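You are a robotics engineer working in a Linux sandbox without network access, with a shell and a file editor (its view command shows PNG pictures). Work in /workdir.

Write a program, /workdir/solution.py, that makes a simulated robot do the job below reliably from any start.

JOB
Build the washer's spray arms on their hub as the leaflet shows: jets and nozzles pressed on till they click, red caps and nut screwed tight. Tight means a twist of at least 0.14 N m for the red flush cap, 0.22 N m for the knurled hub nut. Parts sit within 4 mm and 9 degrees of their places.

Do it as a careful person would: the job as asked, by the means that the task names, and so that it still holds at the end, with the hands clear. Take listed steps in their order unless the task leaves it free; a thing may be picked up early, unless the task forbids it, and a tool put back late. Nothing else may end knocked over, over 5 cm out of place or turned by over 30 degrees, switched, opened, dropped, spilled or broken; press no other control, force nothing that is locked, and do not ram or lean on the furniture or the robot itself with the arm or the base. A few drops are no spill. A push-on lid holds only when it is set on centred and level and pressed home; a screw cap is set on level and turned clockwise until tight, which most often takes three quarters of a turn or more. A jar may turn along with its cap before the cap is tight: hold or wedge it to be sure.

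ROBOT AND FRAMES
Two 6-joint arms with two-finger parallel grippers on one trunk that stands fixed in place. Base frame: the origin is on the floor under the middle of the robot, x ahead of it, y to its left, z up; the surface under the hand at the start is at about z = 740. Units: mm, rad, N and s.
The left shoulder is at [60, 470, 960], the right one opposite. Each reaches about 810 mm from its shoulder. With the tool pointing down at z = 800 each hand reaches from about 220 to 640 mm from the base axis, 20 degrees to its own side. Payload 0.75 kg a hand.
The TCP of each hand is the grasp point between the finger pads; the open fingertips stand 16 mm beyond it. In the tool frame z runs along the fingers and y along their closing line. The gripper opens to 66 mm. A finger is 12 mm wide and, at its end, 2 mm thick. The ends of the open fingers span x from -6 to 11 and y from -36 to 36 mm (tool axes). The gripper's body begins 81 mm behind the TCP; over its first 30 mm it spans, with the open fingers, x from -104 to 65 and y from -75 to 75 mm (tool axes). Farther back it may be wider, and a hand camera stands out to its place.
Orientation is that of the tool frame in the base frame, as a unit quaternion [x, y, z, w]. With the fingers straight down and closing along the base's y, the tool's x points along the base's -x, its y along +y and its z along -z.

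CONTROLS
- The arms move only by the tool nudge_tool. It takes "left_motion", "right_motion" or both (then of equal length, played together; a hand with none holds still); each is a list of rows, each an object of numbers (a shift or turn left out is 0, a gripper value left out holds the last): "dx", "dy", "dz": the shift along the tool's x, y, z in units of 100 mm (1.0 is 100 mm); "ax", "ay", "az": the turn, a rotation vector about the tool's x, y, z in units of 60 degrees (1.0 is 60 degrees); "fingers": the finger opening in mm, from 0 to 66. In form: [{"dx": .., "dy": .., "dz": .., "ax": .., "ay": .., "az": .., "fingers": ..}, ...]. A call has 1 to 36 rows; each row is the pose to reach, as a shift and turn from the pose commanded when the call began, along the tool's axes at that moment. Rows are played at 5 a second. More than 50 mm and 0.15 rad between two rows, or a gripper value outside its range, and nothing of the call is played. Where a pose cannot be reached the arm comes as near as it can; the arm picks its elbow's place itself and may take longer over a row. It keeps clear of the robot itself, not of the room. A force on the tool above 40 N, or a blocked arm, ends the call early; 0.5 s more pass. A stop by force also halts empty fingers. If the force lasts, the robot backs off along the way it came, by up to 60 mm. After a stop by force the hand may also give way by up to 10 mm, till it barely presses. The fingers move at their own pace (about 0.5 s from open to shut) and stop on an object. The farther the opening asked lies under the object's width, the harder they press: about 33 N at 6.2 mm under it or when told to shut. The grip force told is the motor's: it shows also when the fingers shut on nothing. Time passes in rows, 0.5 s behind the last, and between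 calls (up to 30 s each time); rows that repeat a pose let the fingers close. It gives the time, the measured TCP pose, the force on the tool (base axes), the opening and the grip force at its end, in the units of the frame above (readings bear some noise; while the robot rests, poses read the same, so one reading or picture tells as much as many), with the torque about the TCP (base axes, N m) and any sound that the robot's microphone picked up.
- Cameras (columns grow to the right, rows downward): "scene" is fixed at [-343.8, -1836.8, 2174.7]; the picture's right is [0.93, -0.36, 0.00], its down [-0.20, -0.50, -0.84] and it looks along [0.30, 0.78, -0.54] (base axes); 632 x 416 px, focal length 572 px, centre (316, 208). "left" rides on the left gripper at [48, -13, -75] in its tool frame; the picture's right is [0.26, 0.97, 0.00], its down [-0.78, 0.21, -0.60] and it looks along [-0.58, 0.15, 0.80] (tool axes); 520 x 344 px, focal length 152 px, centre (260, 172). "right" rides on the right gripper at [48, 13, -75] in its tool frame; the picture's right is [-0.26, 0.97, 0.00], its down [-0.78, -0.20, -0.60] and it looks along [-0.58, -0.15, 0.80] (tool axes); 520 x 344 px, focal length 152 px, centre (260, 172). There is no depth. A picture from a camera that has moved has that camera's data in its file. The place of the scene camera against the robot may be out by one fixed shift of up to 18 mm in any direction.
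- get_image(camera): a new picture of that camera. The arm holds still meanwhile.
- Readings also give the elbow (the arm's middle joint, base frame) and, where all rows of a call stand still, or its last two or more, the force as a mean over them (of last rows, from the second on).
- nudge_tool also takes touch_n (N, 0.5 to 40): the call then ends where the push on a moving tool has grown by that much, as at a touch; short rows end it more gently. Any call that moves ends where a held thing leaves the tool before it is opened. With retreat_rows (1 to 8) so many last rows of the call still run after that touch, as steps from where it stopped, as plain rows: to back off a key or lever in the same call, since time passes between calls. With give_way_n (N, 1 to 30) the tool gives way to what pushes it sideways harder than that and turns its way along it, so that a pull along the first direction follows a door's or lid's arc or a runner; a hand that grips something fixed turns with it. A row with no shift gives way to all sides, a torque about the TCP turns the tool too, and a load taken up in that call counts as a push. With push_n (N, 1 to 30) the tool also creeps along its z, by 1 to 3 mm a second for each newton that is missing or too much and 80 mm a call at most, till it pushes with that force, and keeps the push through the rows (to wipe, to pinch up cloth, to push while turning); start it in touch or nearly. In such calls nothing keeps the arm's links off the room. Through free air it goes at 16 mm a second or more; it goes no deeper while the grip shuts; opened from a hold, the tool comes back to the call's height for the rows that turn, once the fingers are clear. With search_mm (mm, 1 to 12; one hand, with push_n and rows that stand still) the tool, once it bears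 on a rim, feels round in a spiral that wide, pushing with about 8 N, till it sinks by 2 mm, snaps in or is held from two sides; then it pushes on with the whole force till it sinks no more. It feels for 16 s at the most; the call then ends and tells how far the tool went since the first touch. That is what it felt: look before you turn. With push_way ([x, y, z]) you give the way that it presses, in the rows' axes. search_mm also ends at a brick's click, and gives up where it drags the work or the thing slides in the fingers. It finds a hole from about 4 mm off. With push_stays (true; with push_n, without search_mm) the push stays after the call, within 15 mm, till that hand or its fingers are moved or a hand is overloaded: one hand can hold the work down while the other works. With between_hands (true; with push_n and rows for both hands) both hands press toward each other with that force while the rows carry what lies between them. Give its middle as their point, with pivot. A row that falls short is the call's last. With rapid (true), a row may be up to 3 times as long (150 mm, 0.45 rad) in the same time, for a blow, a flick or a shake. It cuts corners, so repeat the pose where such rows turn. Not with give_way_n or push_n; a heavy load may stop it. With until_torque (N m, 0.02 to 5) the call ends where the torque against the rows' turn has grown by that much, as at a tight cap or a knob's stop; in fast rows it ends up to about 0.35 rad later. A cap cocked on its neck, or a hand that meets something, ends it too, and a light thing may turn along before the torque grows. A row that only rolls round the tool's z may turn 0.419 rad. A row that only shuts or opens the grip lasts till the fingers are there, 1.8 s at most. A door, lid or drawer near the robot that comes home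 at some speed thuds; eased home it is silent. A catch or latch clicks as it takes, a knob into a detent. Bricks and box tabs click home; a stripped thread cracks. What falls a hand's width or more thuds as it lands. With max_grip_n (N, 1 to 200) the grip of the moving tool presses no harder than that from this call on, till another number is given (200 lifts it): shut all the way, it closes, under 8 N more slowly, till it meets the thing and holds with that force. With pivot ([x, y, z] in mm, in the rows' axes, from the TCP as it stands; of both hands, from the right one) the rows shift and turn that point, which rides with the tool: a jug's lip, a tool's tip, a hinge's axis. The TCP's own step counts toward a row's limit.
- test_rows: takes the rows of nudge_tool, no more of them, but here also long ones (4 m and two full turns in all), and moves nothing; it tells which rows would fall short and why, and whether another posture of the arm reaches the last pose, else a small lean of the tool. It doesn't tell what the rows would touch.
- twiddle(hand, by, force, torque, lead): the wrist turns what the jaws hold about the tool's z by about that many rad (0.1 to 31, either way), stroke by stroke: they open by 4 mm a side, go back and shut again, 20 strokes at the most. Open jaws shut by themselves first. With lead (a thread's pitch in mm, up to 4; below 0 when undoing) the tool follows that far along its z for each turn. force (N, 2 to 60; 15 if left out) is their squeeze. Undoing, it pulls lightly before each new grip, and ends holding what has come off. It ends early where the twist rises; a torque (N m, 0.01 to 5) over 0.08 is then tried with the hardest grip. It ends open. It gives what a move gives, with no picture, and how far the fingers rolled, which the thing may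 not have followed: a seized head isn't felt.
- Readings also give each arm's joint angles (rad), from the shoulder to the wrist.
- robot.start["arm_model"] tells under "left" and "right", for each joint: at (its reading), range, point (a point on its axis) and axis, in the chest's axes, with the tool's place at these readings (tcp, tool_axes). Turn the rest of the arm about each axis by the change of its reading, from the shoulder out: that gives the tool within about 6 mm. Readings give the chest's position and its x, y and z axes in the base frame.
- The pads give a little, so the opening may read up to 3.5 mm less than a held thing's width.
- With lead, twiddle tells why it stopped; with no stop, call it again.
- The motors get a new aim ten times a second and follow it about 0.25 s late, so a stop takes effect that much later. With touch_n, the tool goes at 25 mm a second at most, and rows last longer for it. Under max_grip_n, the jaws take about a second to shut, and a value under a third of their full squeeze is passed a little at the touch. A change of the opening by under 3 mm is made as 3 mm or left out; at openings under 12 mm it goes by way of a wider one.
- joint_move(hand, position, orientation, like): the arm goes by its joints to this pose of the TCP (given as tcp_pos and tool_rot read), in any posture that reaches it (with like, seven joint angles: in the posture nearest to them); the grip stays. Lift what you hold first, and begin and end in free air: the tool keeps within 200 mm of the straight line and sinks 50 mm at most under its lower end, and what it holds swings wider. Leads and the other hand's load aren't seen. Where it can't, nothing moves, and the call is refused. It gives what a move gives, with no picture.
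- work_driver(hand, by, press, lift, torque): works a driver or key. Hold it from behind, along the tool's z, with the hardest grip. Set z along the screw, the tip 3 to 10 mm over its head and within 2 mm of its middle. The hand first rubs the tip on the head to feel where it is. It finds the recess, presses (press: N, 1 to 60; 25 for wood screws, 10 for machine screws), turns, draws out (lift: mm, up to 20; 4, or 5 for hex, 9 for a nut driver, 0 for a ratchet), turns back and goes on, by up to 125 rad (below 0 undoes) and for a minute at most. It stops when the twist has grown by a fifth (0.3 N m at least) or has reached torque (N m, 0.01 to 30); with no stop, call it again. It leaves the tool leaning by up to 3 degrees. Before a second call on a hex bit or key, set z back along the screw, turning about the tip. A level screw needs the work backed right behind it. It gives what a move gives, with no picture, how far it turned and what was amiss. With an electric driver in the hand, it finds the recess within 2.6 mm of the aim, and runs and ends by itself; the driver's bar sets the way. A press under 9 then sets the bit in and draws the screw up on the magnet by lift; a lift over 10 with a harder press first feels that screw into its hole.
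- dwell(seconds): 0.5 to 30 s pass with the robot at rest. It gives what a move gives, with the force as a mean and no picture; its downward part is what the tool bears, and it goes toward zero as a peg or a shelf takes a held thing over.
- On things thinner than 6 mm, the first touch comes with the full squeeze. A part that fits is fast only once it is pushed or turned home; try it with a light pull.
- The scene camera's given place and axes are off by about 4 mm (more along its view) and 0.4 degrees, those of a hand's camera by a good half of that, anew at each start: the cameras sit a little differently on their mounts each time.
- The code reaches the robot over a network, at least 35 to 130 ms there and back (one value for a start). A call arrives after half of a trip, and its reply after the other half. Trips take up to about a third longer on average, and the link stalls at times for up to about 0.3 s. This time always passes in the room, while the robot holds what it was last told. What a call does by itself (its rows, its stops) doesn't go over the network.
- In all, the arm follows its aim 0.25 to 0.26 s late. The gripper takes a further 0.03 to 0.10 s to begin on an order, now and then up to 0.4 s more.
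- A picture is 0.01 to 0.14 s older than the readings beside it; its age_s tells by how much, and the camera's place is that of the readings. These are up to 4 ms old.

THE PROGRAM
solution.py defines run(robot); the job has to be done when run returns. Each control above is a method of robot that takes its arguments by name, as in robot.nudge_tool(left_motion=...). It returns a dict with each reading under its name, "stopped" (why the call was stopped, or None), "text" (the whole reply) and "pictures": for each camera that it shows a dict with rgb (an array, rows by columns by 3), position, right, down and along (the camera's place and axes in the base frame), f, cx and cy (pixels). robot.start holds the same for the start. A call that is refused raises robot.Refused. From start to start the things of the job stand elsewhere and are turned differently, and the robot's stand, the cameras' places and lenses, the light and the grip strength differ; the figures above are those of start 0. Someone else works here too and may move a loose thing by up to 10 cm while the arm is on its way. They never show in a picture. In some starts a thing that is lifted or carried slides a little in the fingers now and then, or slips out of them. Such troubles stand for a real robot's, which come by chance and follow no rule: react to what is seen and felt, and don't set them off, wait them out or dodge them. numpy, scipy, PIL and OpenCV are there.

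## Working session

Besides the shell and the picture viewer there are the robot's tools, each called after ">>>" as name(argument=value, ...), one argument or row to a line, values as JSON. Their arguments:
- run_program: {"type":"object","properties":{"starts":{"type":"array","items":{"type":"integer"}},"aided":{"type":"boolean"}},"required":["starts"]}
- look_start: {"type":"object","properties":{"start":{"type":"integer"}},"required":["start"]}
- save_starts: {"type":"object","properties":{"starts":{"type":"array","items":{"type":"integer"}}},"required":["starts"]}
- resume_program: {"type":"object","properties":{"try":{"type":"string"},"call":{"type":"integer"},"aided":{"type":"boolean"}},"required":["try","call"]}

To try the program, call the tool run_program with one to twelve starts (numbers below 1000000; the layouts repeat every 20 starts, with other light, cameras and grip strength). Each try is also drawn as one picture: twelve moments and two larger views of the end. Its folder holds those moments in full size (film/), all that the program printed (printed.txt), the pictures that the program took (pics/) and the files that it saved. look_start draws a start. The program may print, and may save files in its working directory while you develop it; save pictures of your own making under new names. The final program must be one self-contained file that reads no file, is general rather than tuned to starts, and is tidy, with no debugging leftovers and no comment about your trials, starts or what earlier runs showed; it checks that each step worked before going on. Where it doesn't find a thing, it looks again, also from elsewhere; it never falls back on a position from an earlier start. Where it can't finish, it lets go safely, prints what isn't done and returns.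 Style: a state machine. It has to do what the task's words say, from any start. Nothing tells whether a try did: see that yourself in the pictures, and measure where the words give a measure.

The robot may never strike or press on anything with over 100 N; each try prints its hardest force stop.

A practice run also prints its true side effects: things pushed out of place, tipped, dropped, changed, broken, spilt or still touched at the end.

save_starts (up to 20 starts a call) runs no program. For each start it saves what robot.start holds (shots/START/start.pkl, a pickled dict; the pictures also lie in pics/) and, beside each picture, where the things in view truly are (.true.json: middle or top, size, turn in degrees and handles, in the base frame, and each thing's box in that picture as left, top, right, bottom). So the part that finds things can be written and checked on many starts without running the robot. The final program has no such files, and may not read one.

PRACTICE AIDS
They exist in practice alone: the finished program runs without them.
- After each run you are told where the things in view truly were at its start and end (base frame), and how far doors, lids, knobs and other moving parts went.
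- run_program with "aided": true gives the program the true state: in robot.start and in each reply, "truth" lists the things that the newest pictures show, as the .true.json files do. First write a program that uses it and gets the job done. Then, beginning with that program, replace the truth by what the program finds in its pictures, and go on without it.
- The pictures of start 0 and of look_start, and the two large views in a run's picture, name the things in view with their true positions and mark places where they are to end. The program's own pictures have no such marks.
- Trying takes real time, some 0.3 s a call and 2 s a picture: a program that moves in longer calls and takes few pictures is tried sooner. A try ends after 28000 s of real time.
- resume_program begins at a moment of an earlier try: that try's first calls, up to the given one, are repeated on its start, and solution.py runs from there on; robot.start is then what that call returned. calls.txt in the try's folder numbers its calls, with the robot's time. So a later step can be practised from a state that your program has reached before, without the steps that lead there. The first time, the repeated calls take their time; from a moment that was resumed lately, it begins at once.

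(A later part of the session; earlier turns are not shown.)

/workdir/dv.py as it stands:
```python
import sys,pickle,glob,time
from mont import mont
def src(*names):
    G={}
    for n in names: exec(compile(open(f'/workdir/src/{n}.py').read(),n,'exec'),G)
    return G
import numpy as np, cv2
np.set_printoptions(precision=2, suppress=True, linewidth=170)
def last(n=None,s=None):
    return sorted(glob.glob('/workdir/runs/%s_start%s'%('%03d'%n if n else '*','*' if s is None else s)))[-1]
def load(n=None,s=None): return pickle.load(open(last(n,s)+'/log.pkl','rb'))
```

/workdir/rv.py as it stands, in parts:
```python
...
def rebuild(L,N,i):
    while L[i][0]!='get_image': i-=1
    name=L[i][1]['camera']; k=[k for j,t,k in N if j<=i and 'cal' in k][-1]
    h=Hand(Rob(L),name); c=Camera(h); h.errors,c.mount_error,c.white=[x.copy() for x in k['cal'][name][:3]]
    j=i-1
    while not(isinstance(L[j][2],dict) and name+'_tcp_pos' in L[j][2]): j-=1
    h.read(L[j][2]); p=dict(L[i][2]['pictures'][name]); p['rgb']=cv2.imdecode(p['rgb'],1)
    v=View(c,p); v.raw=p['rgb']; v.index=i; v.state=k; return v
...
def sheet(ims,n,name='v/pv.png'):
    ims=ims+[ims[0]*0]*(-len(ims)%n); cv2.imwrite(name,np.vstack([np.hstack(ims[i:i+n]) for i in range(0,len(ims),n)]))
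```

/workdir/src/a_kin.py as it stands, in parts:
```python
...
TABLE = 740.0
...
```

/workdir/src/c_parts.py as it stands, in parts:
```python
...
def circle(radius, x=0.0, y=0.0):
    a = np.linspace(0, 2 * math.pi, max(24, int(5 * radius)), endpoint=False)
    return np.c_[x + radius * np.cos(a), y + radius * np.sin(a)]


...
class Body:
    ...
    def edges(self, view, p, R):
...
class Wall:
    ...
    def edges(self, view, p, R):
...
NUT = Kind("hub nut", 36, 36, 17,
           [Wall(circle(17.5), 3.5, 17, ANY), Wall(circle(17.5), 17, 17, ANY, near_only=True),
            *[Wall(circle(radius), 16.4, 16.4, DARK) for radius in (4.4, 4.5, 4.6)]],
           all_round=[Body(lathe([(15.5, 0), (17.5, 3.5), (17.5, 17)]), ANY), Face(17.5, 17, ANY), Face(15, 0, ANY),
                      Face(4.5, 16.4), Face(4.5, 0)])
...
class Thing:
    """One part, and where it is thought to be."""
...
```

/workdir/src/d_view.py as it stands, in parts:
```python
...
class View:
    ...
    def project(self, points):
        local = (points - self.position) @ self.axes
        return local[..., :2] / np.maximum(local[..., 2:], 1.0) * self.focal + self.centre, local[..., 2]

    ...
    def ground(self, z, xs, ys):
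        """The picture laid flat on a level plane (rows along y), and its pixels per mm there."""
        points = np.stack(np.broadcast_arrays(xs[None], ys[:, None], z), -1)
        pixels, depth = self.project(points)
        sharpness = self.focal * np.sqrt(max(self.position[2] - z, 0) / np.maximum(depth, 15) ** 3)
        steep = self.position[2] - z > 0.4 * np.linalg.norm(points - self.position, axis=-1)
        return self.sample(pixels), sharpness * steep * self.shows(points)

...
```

>>> resume_program(
  try="045_start64",
  call=658,
  aided=true,
)

```text
start 64: the program ran to its end; ended at 1290 s after 101 calls; force stops 0; side effects: none; picture: runs/053_start64/film.png
truly, at the start (base frame, mm): grey wash arm middle [470.0, 245.0, 756.0], turned 0.0 degrees; black rinse arm middle [480.0, -429.0, 752.0], turned -40.0 degrees; green spacer middle [478.0, -155.0, 753.0], turned 122.0 degrees; white thrust ring middle [358.0, -108.0, 744.0], turned -175.0 degrees; white thrust ring middle [277.0, 149.0, 744.0], turned 38.0 degrees; blue jet middle [367.0, 19.0, 749.0], turned -7.0 degrees; blue jet middle [423.0, 184.0, 749.0], turned -112.0 degrees; blue jet middle [473.0, 476.0, 749.0], turned -138.0 degrees; blue jet middle [359.0, -45.0, 749.0], turned 82.0 degrees; red flush cap middle [371.0, 402.0, 748.0], turned -99.0 degrees; red flush cap middle [628.0, 359.0, 748.0], turned -120.0 degrees; yellow nozzle middle [663.0, -67.0, 748.0], turned -17.0 degrees; yellow nozzle middle [514.0, -233.0, 748.0], turned -41.0 degrees; yellow nozzle middle [624.0, 71.0, 748.0], turned -60.0 degrees; yellow nozzle middle [372.0, -239.0, 748.0], turned -57.0 degrees; yellow nozzle middle [553.0, -264.0, 748.0], turned 104.0 degrees
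truly, at the end (base frame, mm): grey wash arm middle [470.0, 0.0, 795.0], turned -93.0 degrees; black rinse arm middle [480.0, -429.0, 752.0], turned -40.0 degrees; green spacer middle [469.0, 0.0, 816.0], turned 105.0 degrees; white thrust ring middle [277.0, 149.0, 744.0], turned 38.0 degrees; blue jet middle [475.0, 95.0, 812.0], turned 179.0 degrees; blue jet middle [473.0, 50.0, 812.0], turned 92.0 degrees; red flush cap middle [478.0, 153.0, 811.0], turned -128.0 degrees; yellow nozzle middle [663.0, -67.0, 748.0], turned -17.0 degrees; yellow nozzle middle [624.0, 71.0, 748.0], turned -60.0 degrees; yellow nozzle middle [372.0, -239.0, 748.0], turned -57.0 degrees; yellow nozzle middle [636.0, -210.0, 748.0], turned -14.0 degrees; knurled hub nut middle [338.0, 300.0, 758.0], turned -150.0 degrees; red clip middle [400.0, -615.0, 752.0], turned -90.0 degrees; blue stacking post middle [470.0, -620.0, 775.0], turned -90.0 degrees; green divider middle [465.0, -686.0, 776.0], turned 0.0 degrees; blue stacking post middle [540.0, -620.0, 775.0], turned -90.0 degrees
stage 1.55634557980764 1.1649374052831871
  look 24 {'centre': [338.0, 300.0, 758.0], 'yaw': -150.0, 'tilt': 90, 'foot_top_z': [737.0, 779.0]}
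  30 search -> examine [241.11 -89.92 740.  ] {'centre': [338.0, 300.0, 758.0], 'yaw': -150.0, 'tilt': 90, 'foot_top_z': [737.0, 779.0]}
  36 examine -> turn_up [233.38 -91.35 740.  ] {'centre': [338.0, 300.0, 758.0], 'yaw': -150.0, 'tilt': 90, 'foot_top_z': [737.0, 779.0]}
  ! turn_up the fingers shut to 0 mm
  46 recover -> search [234.09 -91.17 740.  ] {'centre': [338.0, 300.0, 758.0], 'yaw': -150.0, 'tilt': 90, 'foot_top_z': [737.0, 779.0]}
  ! search it was not found again
Not done: rinse arm, yellow nozzle, yellow nozzle, yellow nozzle, yellow nozzle, yellow nozzle, yellow nozzle, white ring, hub nut
```

```bash
cd /workdir && python3 tr.py 053 64 24 40 -a | cut -c1-160 | tail -18; python3 - <<'E'
from rv import *
L,N=load(53,64)
idx=[i for i in range(25,37) if L[i][0]=='get_image']; print(idx)
ims=[]
for i in idx:
    v=rebuild(L,N,i); im=np.ascontiguousarray(v.raw[:,:,::-1])
    for pts,n,_ in v.edges(Thing(NUT,[241,-90,740])):
        for q in v.project(pts)[0]: cv2.circle(im,(int(q[0]),int(q[1])),0,(0,0,255),-1)
    ims.append(im[:260])
sheet(ims,3)
E
```

```text
24 1124s >search  l seat 17
   30 adj hub nut [236.8 -129.2 740.0] moved [0.0 0.0 0.0] [0.0 0.0 0.0] m 0.00
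   30 adj hub nut [241.1 -89.9 740.0] moved [4.3 3.2 -0.0] [-0.0 0.0 0.0] m 0.78
   36 adj hub nut [232.0 -98.5 739.4] moved [-1.1 -0.6 -0.6] [0.0 -0.0 0.0] m 0.57
   36 adj hub nut [233.4 -91.3 756.5] moved [0.3 0.8 -0.5] [-0.0 -0.0 0.0] m 0.54
   36 adj hub nut [239.2 -89.0 758.4] moved [-1.4 2.4 0.4] [0.0 -0.0 -2.5] m 0.30
   36 adj hub nut [228.8 -105.3 757.0] moved [1.0 -1.4 -1.0] [0.0 -0.0 2.4] m 0.46
   36 adj hub nut [236.5 -106.8 757.7] moved [1.9 -0.4 -0.3] [-0.0 -0.0 5.1] m 0.51
   36 adj hub nut [244.0 -98.2 758.3] moved [-0.9 -0.1 0.3] [0.0 0.0 0.5] m 0.42
   36 adj hub nut [255.9 -90.2 758.9] moved [-1.7 1.1 0.9] [-0.0 -0.0 -3.4] m 0.34
   36 adj hub nut [239.5 -92.1 757.4] moved [0.4 -1.0 -0.6] [0.0 -0.0 -5.7] m 0.53
   36 adj hub nut [232.4 -77.0 757.6] moved [-1.4 0.8 -0.4] [0.0 0.0 0.9] m 0.45
   36 adj hub nut [228.4 -85.8 757.4] moved [0.6 -0.4 -0.6] [-0.0 -0.0 2.3] m 0.55
   40 adj hub nut [234.1 -91.2 756.5] moved [0.7 0.2 -0.0] [0.0 0.0 -0.0] m 0.44
[26, 28, 30, 32, 34, 36]
```

View /workdir/v/pv.png

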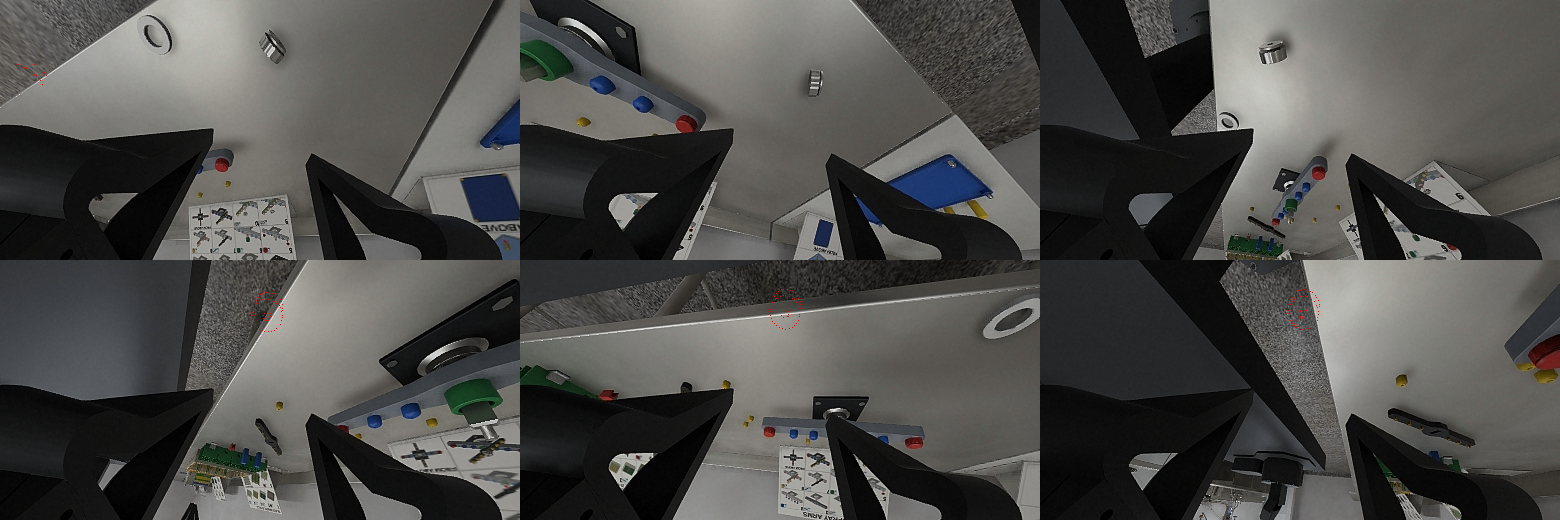

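```bash
cd /workdir && cat > v/t.py <<'E'
from rv import *
import json
for s in (55,56,57,58,60,61,62,63,64,67,70,74):
    L,N=load(45,s); i0,_,k=[x for x in N if x[1]=='<survey'][0]
    hub=k['hub'][1]; idx=[i for i in range(i0) if L[i][0]=='get_image']
    N2=[(0,'x',k)]
    xs,ys=np.arange(hub[0]-280,hub[0]-150,1.),np.arange(-450,450,6.)
    acc=0;cnt=0
    for i in idx:
        v=rebuild(L,N2,i); im,sh=v.ground(TABLE,xs,ys); g=np.log(im.mean(2)+.1); d=np.diff(cv2.GaussianBlur(g,(0,0),1),axis=1); w=(sh[:,1:]>0.3)*(sh[:,:-1]>0.3)
        acc=acc+d*w; cnt=cnt+w
    prof=(acc/(cnt+1)); e=[xs[np.argmax(prof[a:a+50].mean(0))]-hub[0] for a in (0,50,100)]
    print(s,hub.round(),np.round(e),'min part',min(round(t[1][0]-hub[0]) for t in k['loose']))
E
PYTHONPATH=.:$PYTHONPATH python3 v/t.py; python3 - <<'E'
import json,glob
out=[]
for s in range(20):
    t=[x for f in glob.glob(f'/workdir/shots/{s}/pics/*.true.json') for x in (lambda j:j if isinstance(j,list) else j.get('things',j.get('truth',[])))(json.load(open(f)))]
    hub=[x for x in t if 'hub' in x['name'] and 'nut' not in x['name']]
    if s==0: print(t[0],[x['name'] for x in t])
E
```

```text
55 [525.   7. 740.] [-217. -219. -223.] min part -160
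56 [472.   0. 740.] [-218. -219. -221.] min part -184
57 [469.  52. 740.] [-218. -220. -221.] min part -174
58 [518.  49. 740.] [-220. -219. -219.] min part -174
60 [475. 100. 740.] [-219. -220. -221.] min part -150
61 [420.  52. 740.] [-256. -277. -271.] min part -151
62 [469. -48. 740.] [-218. -219. -221.] min part -159
63 [466.   1. 740.] [-218. -219. -221.] min part -149
64 [467.   4. 740.] [-218. -219. -222.] min part -194
67 [468. 103. 740.] [-218. -219. -221.] min part -179
70 [ 469. -198.  740.] [-219. -221. -223.] min part -166
74 [465.   4. 740.] [-218. -220. -222.] min part -171
{'name': 'grey wash arm', 'centre': [501.0, 338.0, 756.0], 'size': [344.0, 52.0, 33.0], 'yaw': 1.0, 'tilt': 0, 'foot_top_z': [740.0, 773.0], 'box': [292, 183, 346, 202]} ['grey wash arm', 'black rinse arm', 'green spacer', 'white thrust ring', 'white thrust ring', 'blue jet', 'blue jet', 'blue jet', 'blue jet', 'red flush cap', 'red flush cap', 'yellow nozzle', 'yellow nozzle', 'yellow nozzle', 'yellow nozzle', 'yellow nozzle', 'grey wash arm', 'black rinse arm', 'green spacer', 'white thrust ring', 'white thrust ring', 'blue jet', 'blue jet', 'blue jet', 'blue jet', 'red flush cap', 'red flush cap', 'yellow nozzle', 'yellow nozzle', 'yellow nozzle', 'yellow nozzle', 'yellow nozzle', 'grey wash arm', 'black rinse arm', 'green spacer', 'white thrust ring', 'white thrust ring', 'blue jet', 'blue jet', 'blue jet', 'blue jet', 'red flush cap', 'red flush cap', 'yellow nozzle', 'yellow nozzle', 'yellow nozzle', 'yellow nozzle', 'yellow nozzle']
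```

```bash
cd /workdir && ls && wc -l src/*.py && grep -n "on_bench\|fits_on_bench\|-230\|-235" src/*.py
```

```text
al.py
ba.py
ba2.py
cal1.py
cal2.py
ck.py
dv.py
e1.py
e2.py
e3.py
e4.py
ed.py
ev.py
ev2.py
fake.py
feas.py
fing.py
geo.py
ins.py
jb.py
kin.py
kp.py
lay.py
ld.py
ld2.py
ldg.py
lib0.py
lib1.py
lv.py
mk.sh
mkcases.py
mkl.py
mkres.py
mont.py
nl.py
nutcases.py
nutfit.py
old
orth.py
pics
pos.py
pos2.py
pr.py
pr28.py
proud.py
pv.py
rj.py
runs
rv.py
servo.py
short.py
shots
sj.py
sj2.py
sl.py
slips.py
so.py
solution.py
src
st.py
start0
sv2.py
t1.py
t2.py
tb.py
tb2.py
tilts.py
tl.py
tp.py
tpl.py
tplan.py
tr.py
tt.py
tv.py
tv2.py
tv3.py
v
vis0.py
yw.py
   125 src/a_kin.py
   205 src/b_hand.py
   196 src/c_parts.py
   267 src/d_view.py
   255 src/e_survey.py
   205 src/f_plan.py
   844 src/g_job.py
    13 src/t_noise.py
    10 src/t_survey.py
    59 src/x_rec.py
  2179 total
src/e_survey.py:35:def on_bench(p, hub, astray=0.0):
src/e_survey.py:38:    return -235 < x < 290 + astray and abs(y) < 560 + astray / 2 and not (x > 265 + astray / 2 and abs(y) < 240 - astray)
src/e_survey.py:67:                 if count > 1 and on_bench(p, hub)]
src/e_survey.py:235:    low, high = hub.p[:2] + [-230, -550 - astray / 2], hub.p[:2] + [290 + astray, 550 + astray / 2]
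src/e_survey.py:247:            if taken == wanted.count(kind) or not on_bench(thing.p, hub, astray) or not (kind.colour or thing.match > least):
src/g_job.py:235:    def fits_on_bench(self, place):
src/g_job.py:247:                if self.fits_on_bench(place) and norm(place.p - part.p) > 30:
src/g_job.py:307:            free = self.fits_on_bench(steps[-1]) and all(hold.cost(step.p + end, heading, blocks, 30) < math.inf for step in steps)
```

```bash
cd /workdir && cat src/e_survey.py
```

```text
# ---------------------------------------------------------------- finding things

def find_plate(view):
    """Where one picture puts the hub's black plate: a dark square on a light ground."""
    xs, ys = np.arange(280, 700, 3.0), np.arange(-400, 400, 3.0)
    image, sharpness = view.ground(TABLE + 5, xs, ys)
    seen = (sharpness > 0.2).astype("f4")
    dark = (image.mean(2) < 0.45) * seen
    x, y = np.meshgrid(*[np.arange(-78, 79, 3.0)] * 2)
    square = np.maximum(abs(x), abs(y))
    shares, covers = [], []
    for zone in ((square < 51) & (np.hypot(x, y) > 40), square > 63):
        dark_part, cover = (cv2.filter2D(a, -1, zone.astype("f4") / zone.sum(), borderType=cv2.BORDER_CONSTANT)
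                            for a in (dark, seen))
        shares.append(dark_part / (cover + 0.03))
        covers.append(cover)
    score = (shares[0] - 1.5 * shares[1]) * (np.minimum(*covers) > 0.6)
    row, column = np.unravel_index(np.argmax(score), score.shape)
    return np.array([xs[column], ys[row], TABLE]) if score[row, column] > 0.45 else None


def clusters(points, radius):
    """Middles of the groups among points, with their counts, the fullest first."""
    points, groups = np.array(points).reshape(-1, 3), []
    while len(points):
        near = np.linalg.norm(points[:, None] - points, axis=2) < radius
        group = near[np.argmax(near.sum(1))]
        groups.append((np.median(points[group], 0), group.sum()))
        points = points[~group]
    return groups


def on_bench(p, hub, astray=0.0):
    """Whether p is in the work area, or at most astray beyond it, and not on the leaflet."""
    x, y = (p - hub.p)[:2]
    return -235 < x < 290 + astray and abs(y) < 560 + astray / 2 and not (x > 265 + astray / 2 and abs(y) < 240 - astray)


def find_hub(views):
    """The hub's rough place, and where each picture that shows it puts it."""
    sightings = {view: p for view in views for p in [find_plate(view)] if p is not None}
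    if not sightings:
        raise Setback("the hub was not found")
    hub = Thing(HUB, clusters(list(sightings.values()), 45)[0][0])
    return hub, {view: p for view, p in sightings.items() if norm(p - hub.p) < 60}


def calibrate(hands, views):
    """Works out both arms' errors and the hub's place from pictures of the hub and the coloured parts."""
    hub, sightings = find_hub(views)
    close = list(sightings)
    if min(sum(view.hand is hand for view in close) for hand in hands) < 3:
        raise Setback("the hub was seen too seldom")
    loose = spread(20, 10, 0.04, 0.03)
    for view in close:
        view.wobble = np.r_[hub.p - sightings[view], 0, 0, 0]
        adjust([view], [hub], (6, 5, 4, 3, 2), [spread(1e-3, 1e-3)], [loose])
    for slack in (0.1, 0.01, 0.001):
        adjust(close, [hub], (4, 3), [spread(20, 1e-3, 0.03)], [WOBBLE + loose * slack] * len(close), hands)
    for view in views:
        view.place()
    for radius, reaches in ((20, (5, 4, 3)), (8, (3, 2, 2, 1.5))):
        parts = [Thing(kind, p) for kind in (JET, NOZZLE, CAP, SPACER)
                 for p, count in clusters([p for view in views for p in view.spots(kind, TABLE)], radius)
                 if count > 1 and on_bench(p, hub)]
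        adjust(views, [hub] + parts, reaches, [spread(20, 1e-3, 0.03)] + [spread(10, 1e-3)] * len(parts), None, hands)
    return hub


def find_outlines(views, kind, low, high, z=TABLE):
    """Places in a rectangle where the pictures agree on the outline of a part's top, best first."""
    cell = 3.0 if kind.long else 1.5
    margin = kind.length / 2 + 5
    xs, ys = (np.arange(a - margin, b + margin, cell) for a, b in zip(low, high))
    top = kind.pieces[0].top
    field, total = np.zeros((len(ys), len(xs)), complex), 0.02
    for view in views:
        image, sharpness = view.ground(z + top, xs, ys)
        slope = (cv2.Sobel(image, -1, 1, 0) + 1j * cv2.Sobel(image, -1, 0, 1)) ** 2
        direction = slope.mean(2)
        weight = cv2.erode(np.minimum(sharpness, 1.0), np.ones((3, 3))) ** 3
        field, total = field + weight * direction / (abs(direction) + 0.2 ** 2), total + weight
    field /= total
    walls = [piece for piece in kind.pieces if isinstance(piece, Wall) and abs(piece.top - top) < 1 and not piece.near_only]
    half = int(margin / cell)
    best, best_yaw = np.zeros(field.shape), np.zeros(field.shape)
    for yaw in np.arange(0, math.pi, rad(2)) if kind.long else [0.0]:
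        kernel, turn = np.zeros((2 * half + 1,) * 2, complex), np.exp(1j * yaw)
        for wall in walls:
            at = (wall.line @ [1, 1j]) * turn / cell + half * (1 + 1j)
            np.add.at(kernel, (np.round(at.imag).astype(int), np.round(at.real).astype(int)),
                      (wall.outward[:, :2] @ [1, 1j] * turn) ** 2)
        kernel /= abs(kernel).sum()
        score = sum(cv2.filter2D(part(field).astype("f4"), -1, part(kernel).astype("f4"), borderType=cv2.BORDER_CONSTANT)
                    for part in (np.real, np.imag))
        best_yaw, best = np.where(score > best, yaw, best_yaw), np.maximum(score, best)
    best = best[half:-half, half:-half]
    found = []
    while len(found) < 8 and best.max() > 0.15:
        row, column = np.unravel_index(np.argmax(best), best.shape)
        found.append(Thing(kind, (xs[column + half], ys[row + half], z), best_yaw[row + half, column + half]))
        found[-1].match = best.max()
        cv2.circle(best, (int(column), int(row)), int(kind.width * 0.75 / cell), 0, -1)
    return found


def sight(views, thing, level=4.0, height=0.7):
    """Fits a part to pictures taken near it, given how well its place is known; False if it is not there."""
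    seen = Thing(thing.kind, thing.p, thing.yaw)
    snap(views[:1], seen, 2 * level, 0.05 * seen.kind.long)
    adjust(views, [seen], (3, 2, 1.5), [spread(level, height, 0.05 if seen.kind.long else 1e-5)], wobbles_of(views))
    thing.match = seen.match
    if seen.match > 0.5:
        thing.p, thing.R = seen.p, seen.R
    return seen.match > 0.5


def find_on_axis(views, place, span):
    """A part that sits at its place or up to span above it; None if there is none."""
    tries = [Thing(place.kind, place.p + UP * height, place.yaw) for height in np.arange(0, span, 4.0)]
    for thing in tries:
        sight(views, thing, 2.5, 2)
    best = max(tries, key=lambda thing: thing.match)
    if place.kind in (NOZZLE, SPACER):
        fit_lean(views, best)
    return best if best.match > (0.75 if place.kind.colour else 0.55) else None


def fit_lean(views, thing):
    """Lets a round part lean as the pictures show it; a nozzle's orifice shows that best."""
    seen = Thing(thing.kind.drawn_as(thing.kind.all_round), thing.p)
    reaches = (3, 2, 1.5, 1.5) if thing.match > 0.75 else (6, 5, 4, 3, 2, 1.5)
    adjust(views, [seen], reaches, [spread(2.5, 1.5, tilt=0.2)], wobbles_of(views))
    thing.p, thing.R, thing.match = seen.p, seen.R, seen.match


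def find_lump(views, kind, p, known):
    """The place near p where the pictures best show something of a part's size, other than the known things."""
    xs, ys = p[0] + np.arange(-210, 210, 3.0), p[1] + np.arange(-210, 210, 3.0)
    score, count = 0.0, 1.0
    for view in views:
        image, sharpness = view.ground(TABLE + kind.width / 2, xs, ys)
        grey = np.log(image.mean(2) + 0.1)
        edges = np.minimum(np.hypot(cv2.Sobel(grey, -1, 1, 0), cv2.Sobel(grey, -1, 0, 1)), 1.0)
        seen = cv2.erode(np.float32(sharpness > 0), np.ones((7, 7)))
        score = score + seen * (cv2.GaussianBlur(edges, (0, 0), kind.width / 10) - 2 * cv2.GaussianBlur(edges, (0, 0), kind.width / 3))
        count = count + seen
    places = np.stack(np.broadcast_arrays(xs[None], ys[:, None], TABLE), -1).reshape(-1, 3)
    return places[np.argmax((score / count).ravel() * (gaps(places, blocks_of(known))[0].min(1) > 12))]


def find_posture(views, kind, p):
    """A round part near p on the bench as pictures show it: upright, upside down or on its side; None if they do not."""
    tries = []
    for quarters, yaw in [(0, 0), (2, 0)] + [(1, eighths * math.pi / 4) for eighths in range(8)]:
        seen = Thing(kind.drawn_as(kind.all_round), p)
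        seen.R = rot_z(yaw) @ rot_y(quarters * math.pi / 2)
        seen.p = np.r_[p[:2], TABLE + kind.middle_height(quarters)] - seen.R[:, 2] * kind.height / 2
        for view in views:
            view.wobble = np.zeros(6)
            view.place()
        snap(views[:1], seen, 8)
        adjust(views, [seen], (4, 3, 2, 1.5), [spread(4, 0.7, 0.4 if quarters == 1 else 1e-5)], wobbles_of(views))
        tries.append(seen)
    # Upright has the benefit of the doubt, but not for the nut: upside down, its groove passes for its rim.
    best = max(tries, key=lambda seen: seen.match + (-0.03 if kind is NUT else 0.03) * seen.R[2, 2])
    return best if best.match > 0.5 else None


def find_axis(views, kind, p):
    """The middle and the axes of an arm near p, level or propped up: the line whose colour is right up to its ends."""
    tints = [cv2.morphologyEx(view.rgb / view.camera.white @ kind.pieces[0].colour, cv2.MORPH_TOPHAT, np.ones((41, 41)))
             for view in views]
    tints = [cv2.GaussianBlur(np.where(view.hidden, 0.4, np.clip(tint / 0.1 - 0.7, 0, 1)), (0, 0), 2) for view, tint in zip(views, tints)]
    stations, weights = np.r_[-0.56, np.linspace(-0.48, 0.48, 15), 0.56] * kind.length, np.r_[-2, np.ones(15), -2]
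    random, lines = np.random.default_rng(0), np.array([[*p[:2], TABLE + 25, 0, 0]])
    for scale in 0.7 ** np.arange(10):
        lines = random.choice(lines, 10000) + random.normal(size=(10000, 5)) * scale * [60, 60, 15, 1.2, 0.1]
        ways = np.c_[np.cos(lines[:, 3]), np.sin(lines[:, 3]), -lines[:, 4]]
        points = lines[:, None, :3] + stations[:, None] * ways[:, None]
        score = 10.0 * (points[..., 2].min(1) > TABLE) - 10 * abs(lines[:, 4])
        for view, tint in zip(views, tints):
            pixels = view.project(points)[0].astype("f4")
            score += cv2.remap(tint, pixels[..., 0], pixels[..., 1], cv2.INTER_LINEAR, borderValue=0.4) @ weights
        lines = lines[np.argsort(-score)[:100]]
    *middle, yaw, pitch = lines[0]
    return np.array(middle), rot_z(yaw) @ rot_y(pitch)


def find_lie(views, kind, p):
    """An arm near p as pictures show it: on its underside, on an edge or on its pegs; None if they do not."""
    def fit(middle, axes):
        seen = Thing(kind.drawn_as(kind.all_round), middle - axes[:, 2] * half)
        seen.R, turned = axes, block_diag(axes, axes)
        for view in views:
            view.wobble = np.zeros(6)
        doubt = turned @ np.diag(np.array([8, 8, 8, 0.1, 0.05, 0.05]) ** 2) @ turned.T
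        adjust(views, [seen], (8, 6, 4, 3, 2, 1.5), [doubt], wobbles_of(views))
        return seen

    half = kind.pieces[0].top / 2
    middle, axes = find_axis(views, kind, p)
    for reach in (39, 13):
        tries = [fit(middle, axes @ rot_x(roll)) for roll in np.radians([0, 25, -25, 90, -90, 155, -155])]
        best = max(tries, key=lambda seen: seen.match)
        tries += [fit(best.at([x, 0, half]), best.R @ rot_x(roll)) for x in range(-reach, reach + 1, 13) for roll in (0, math.pi)]
        best = max(tries, key=lambda seen: seen.match - 0.02 * seen.R[2, 2])     # pegs underneath earn no match
        middle, axes = best.at([0, 0, half]), rot_z(best.yaw) @ rot_y(-best.R[2, 0])
    return best if best.match > 0.55 else None


def wobbles_of(views):
    """The last picture is the measure, since the hand goes on from there."""
    return [WOBBLE * 0.5] * (len(views) - 1) + [WOBBLE * 0.02]


def measure_carrier(views, carrier, filled):
    """The hub, or an arm on it with some seats filled, as pictures taken from just above show it."""
    seen = Thing(carrier.kind.fitted_with(filled), carrier.p, carrier.yaw)
    if carrier.kind is HUB:
        adjust(views, [seen], (3, 2, 1.5), [spread(1.5, 0.8, 0.005)], wobbles_of(views))
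        return seen
    snap(views[:1], seen, 1.0, 0.09)
    adjust(views, [seen], (3, 2, 1.5), [spread(1.2, 0.8, 0.05, 0.004)], wobbles_of(views))
    if seen.match < 0.3:
        raise Setback(f"the {carrier.kind.name} is not seen on the hub")
    return seen


def take_stock(views, hub, known, wanted, astray=0.0):
    """Finds on the bench as many parts of each kind as wanted lists, apart from the known ones."""
    found = []
    low, high = hub.p[:2] + [-230, -550 - astray / 2], hub.p[:2] + [290 + astray, 550 + astray / 2]
    for kind in (WASH_ARM, RINSE_ARM, JET, NOZZLE, CAP, SPACER, RING, NUT):
        if kind not in wanted:
            continue
        if kind.colour:
            spots = [p for view in views for p in view.spots(kind, TABLE)]
            candidates = [Thing(kind, p) for p, _ in clusters(spots, 9)]
        else:
            candidates = find_outlines(views, kind, low, high)
        least = 0.55 if kind.long else 0.25
        taken = 0
        for thing in candidates:
            if taken == wanted.count(kind) or not on_bench(thing.p, hub, astray) or not (kind.colour or thing.match > least):
                continue
            if gaps(thing.p[None], blocks_of([hub] + [other for other in known + found if other.p[2] < TABLE + 5]))[0].min() < 4:
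                continue
            adjust(views, [thing], (3, 2, 1.5), [spread(4, 1e-3, 0.05 if kind.long else 1e-5)], [WOBBLE * 1e-3] * len(views))
            if thing.match > 0.5:
                found.append(thing)
                taken += 1
    return found
```

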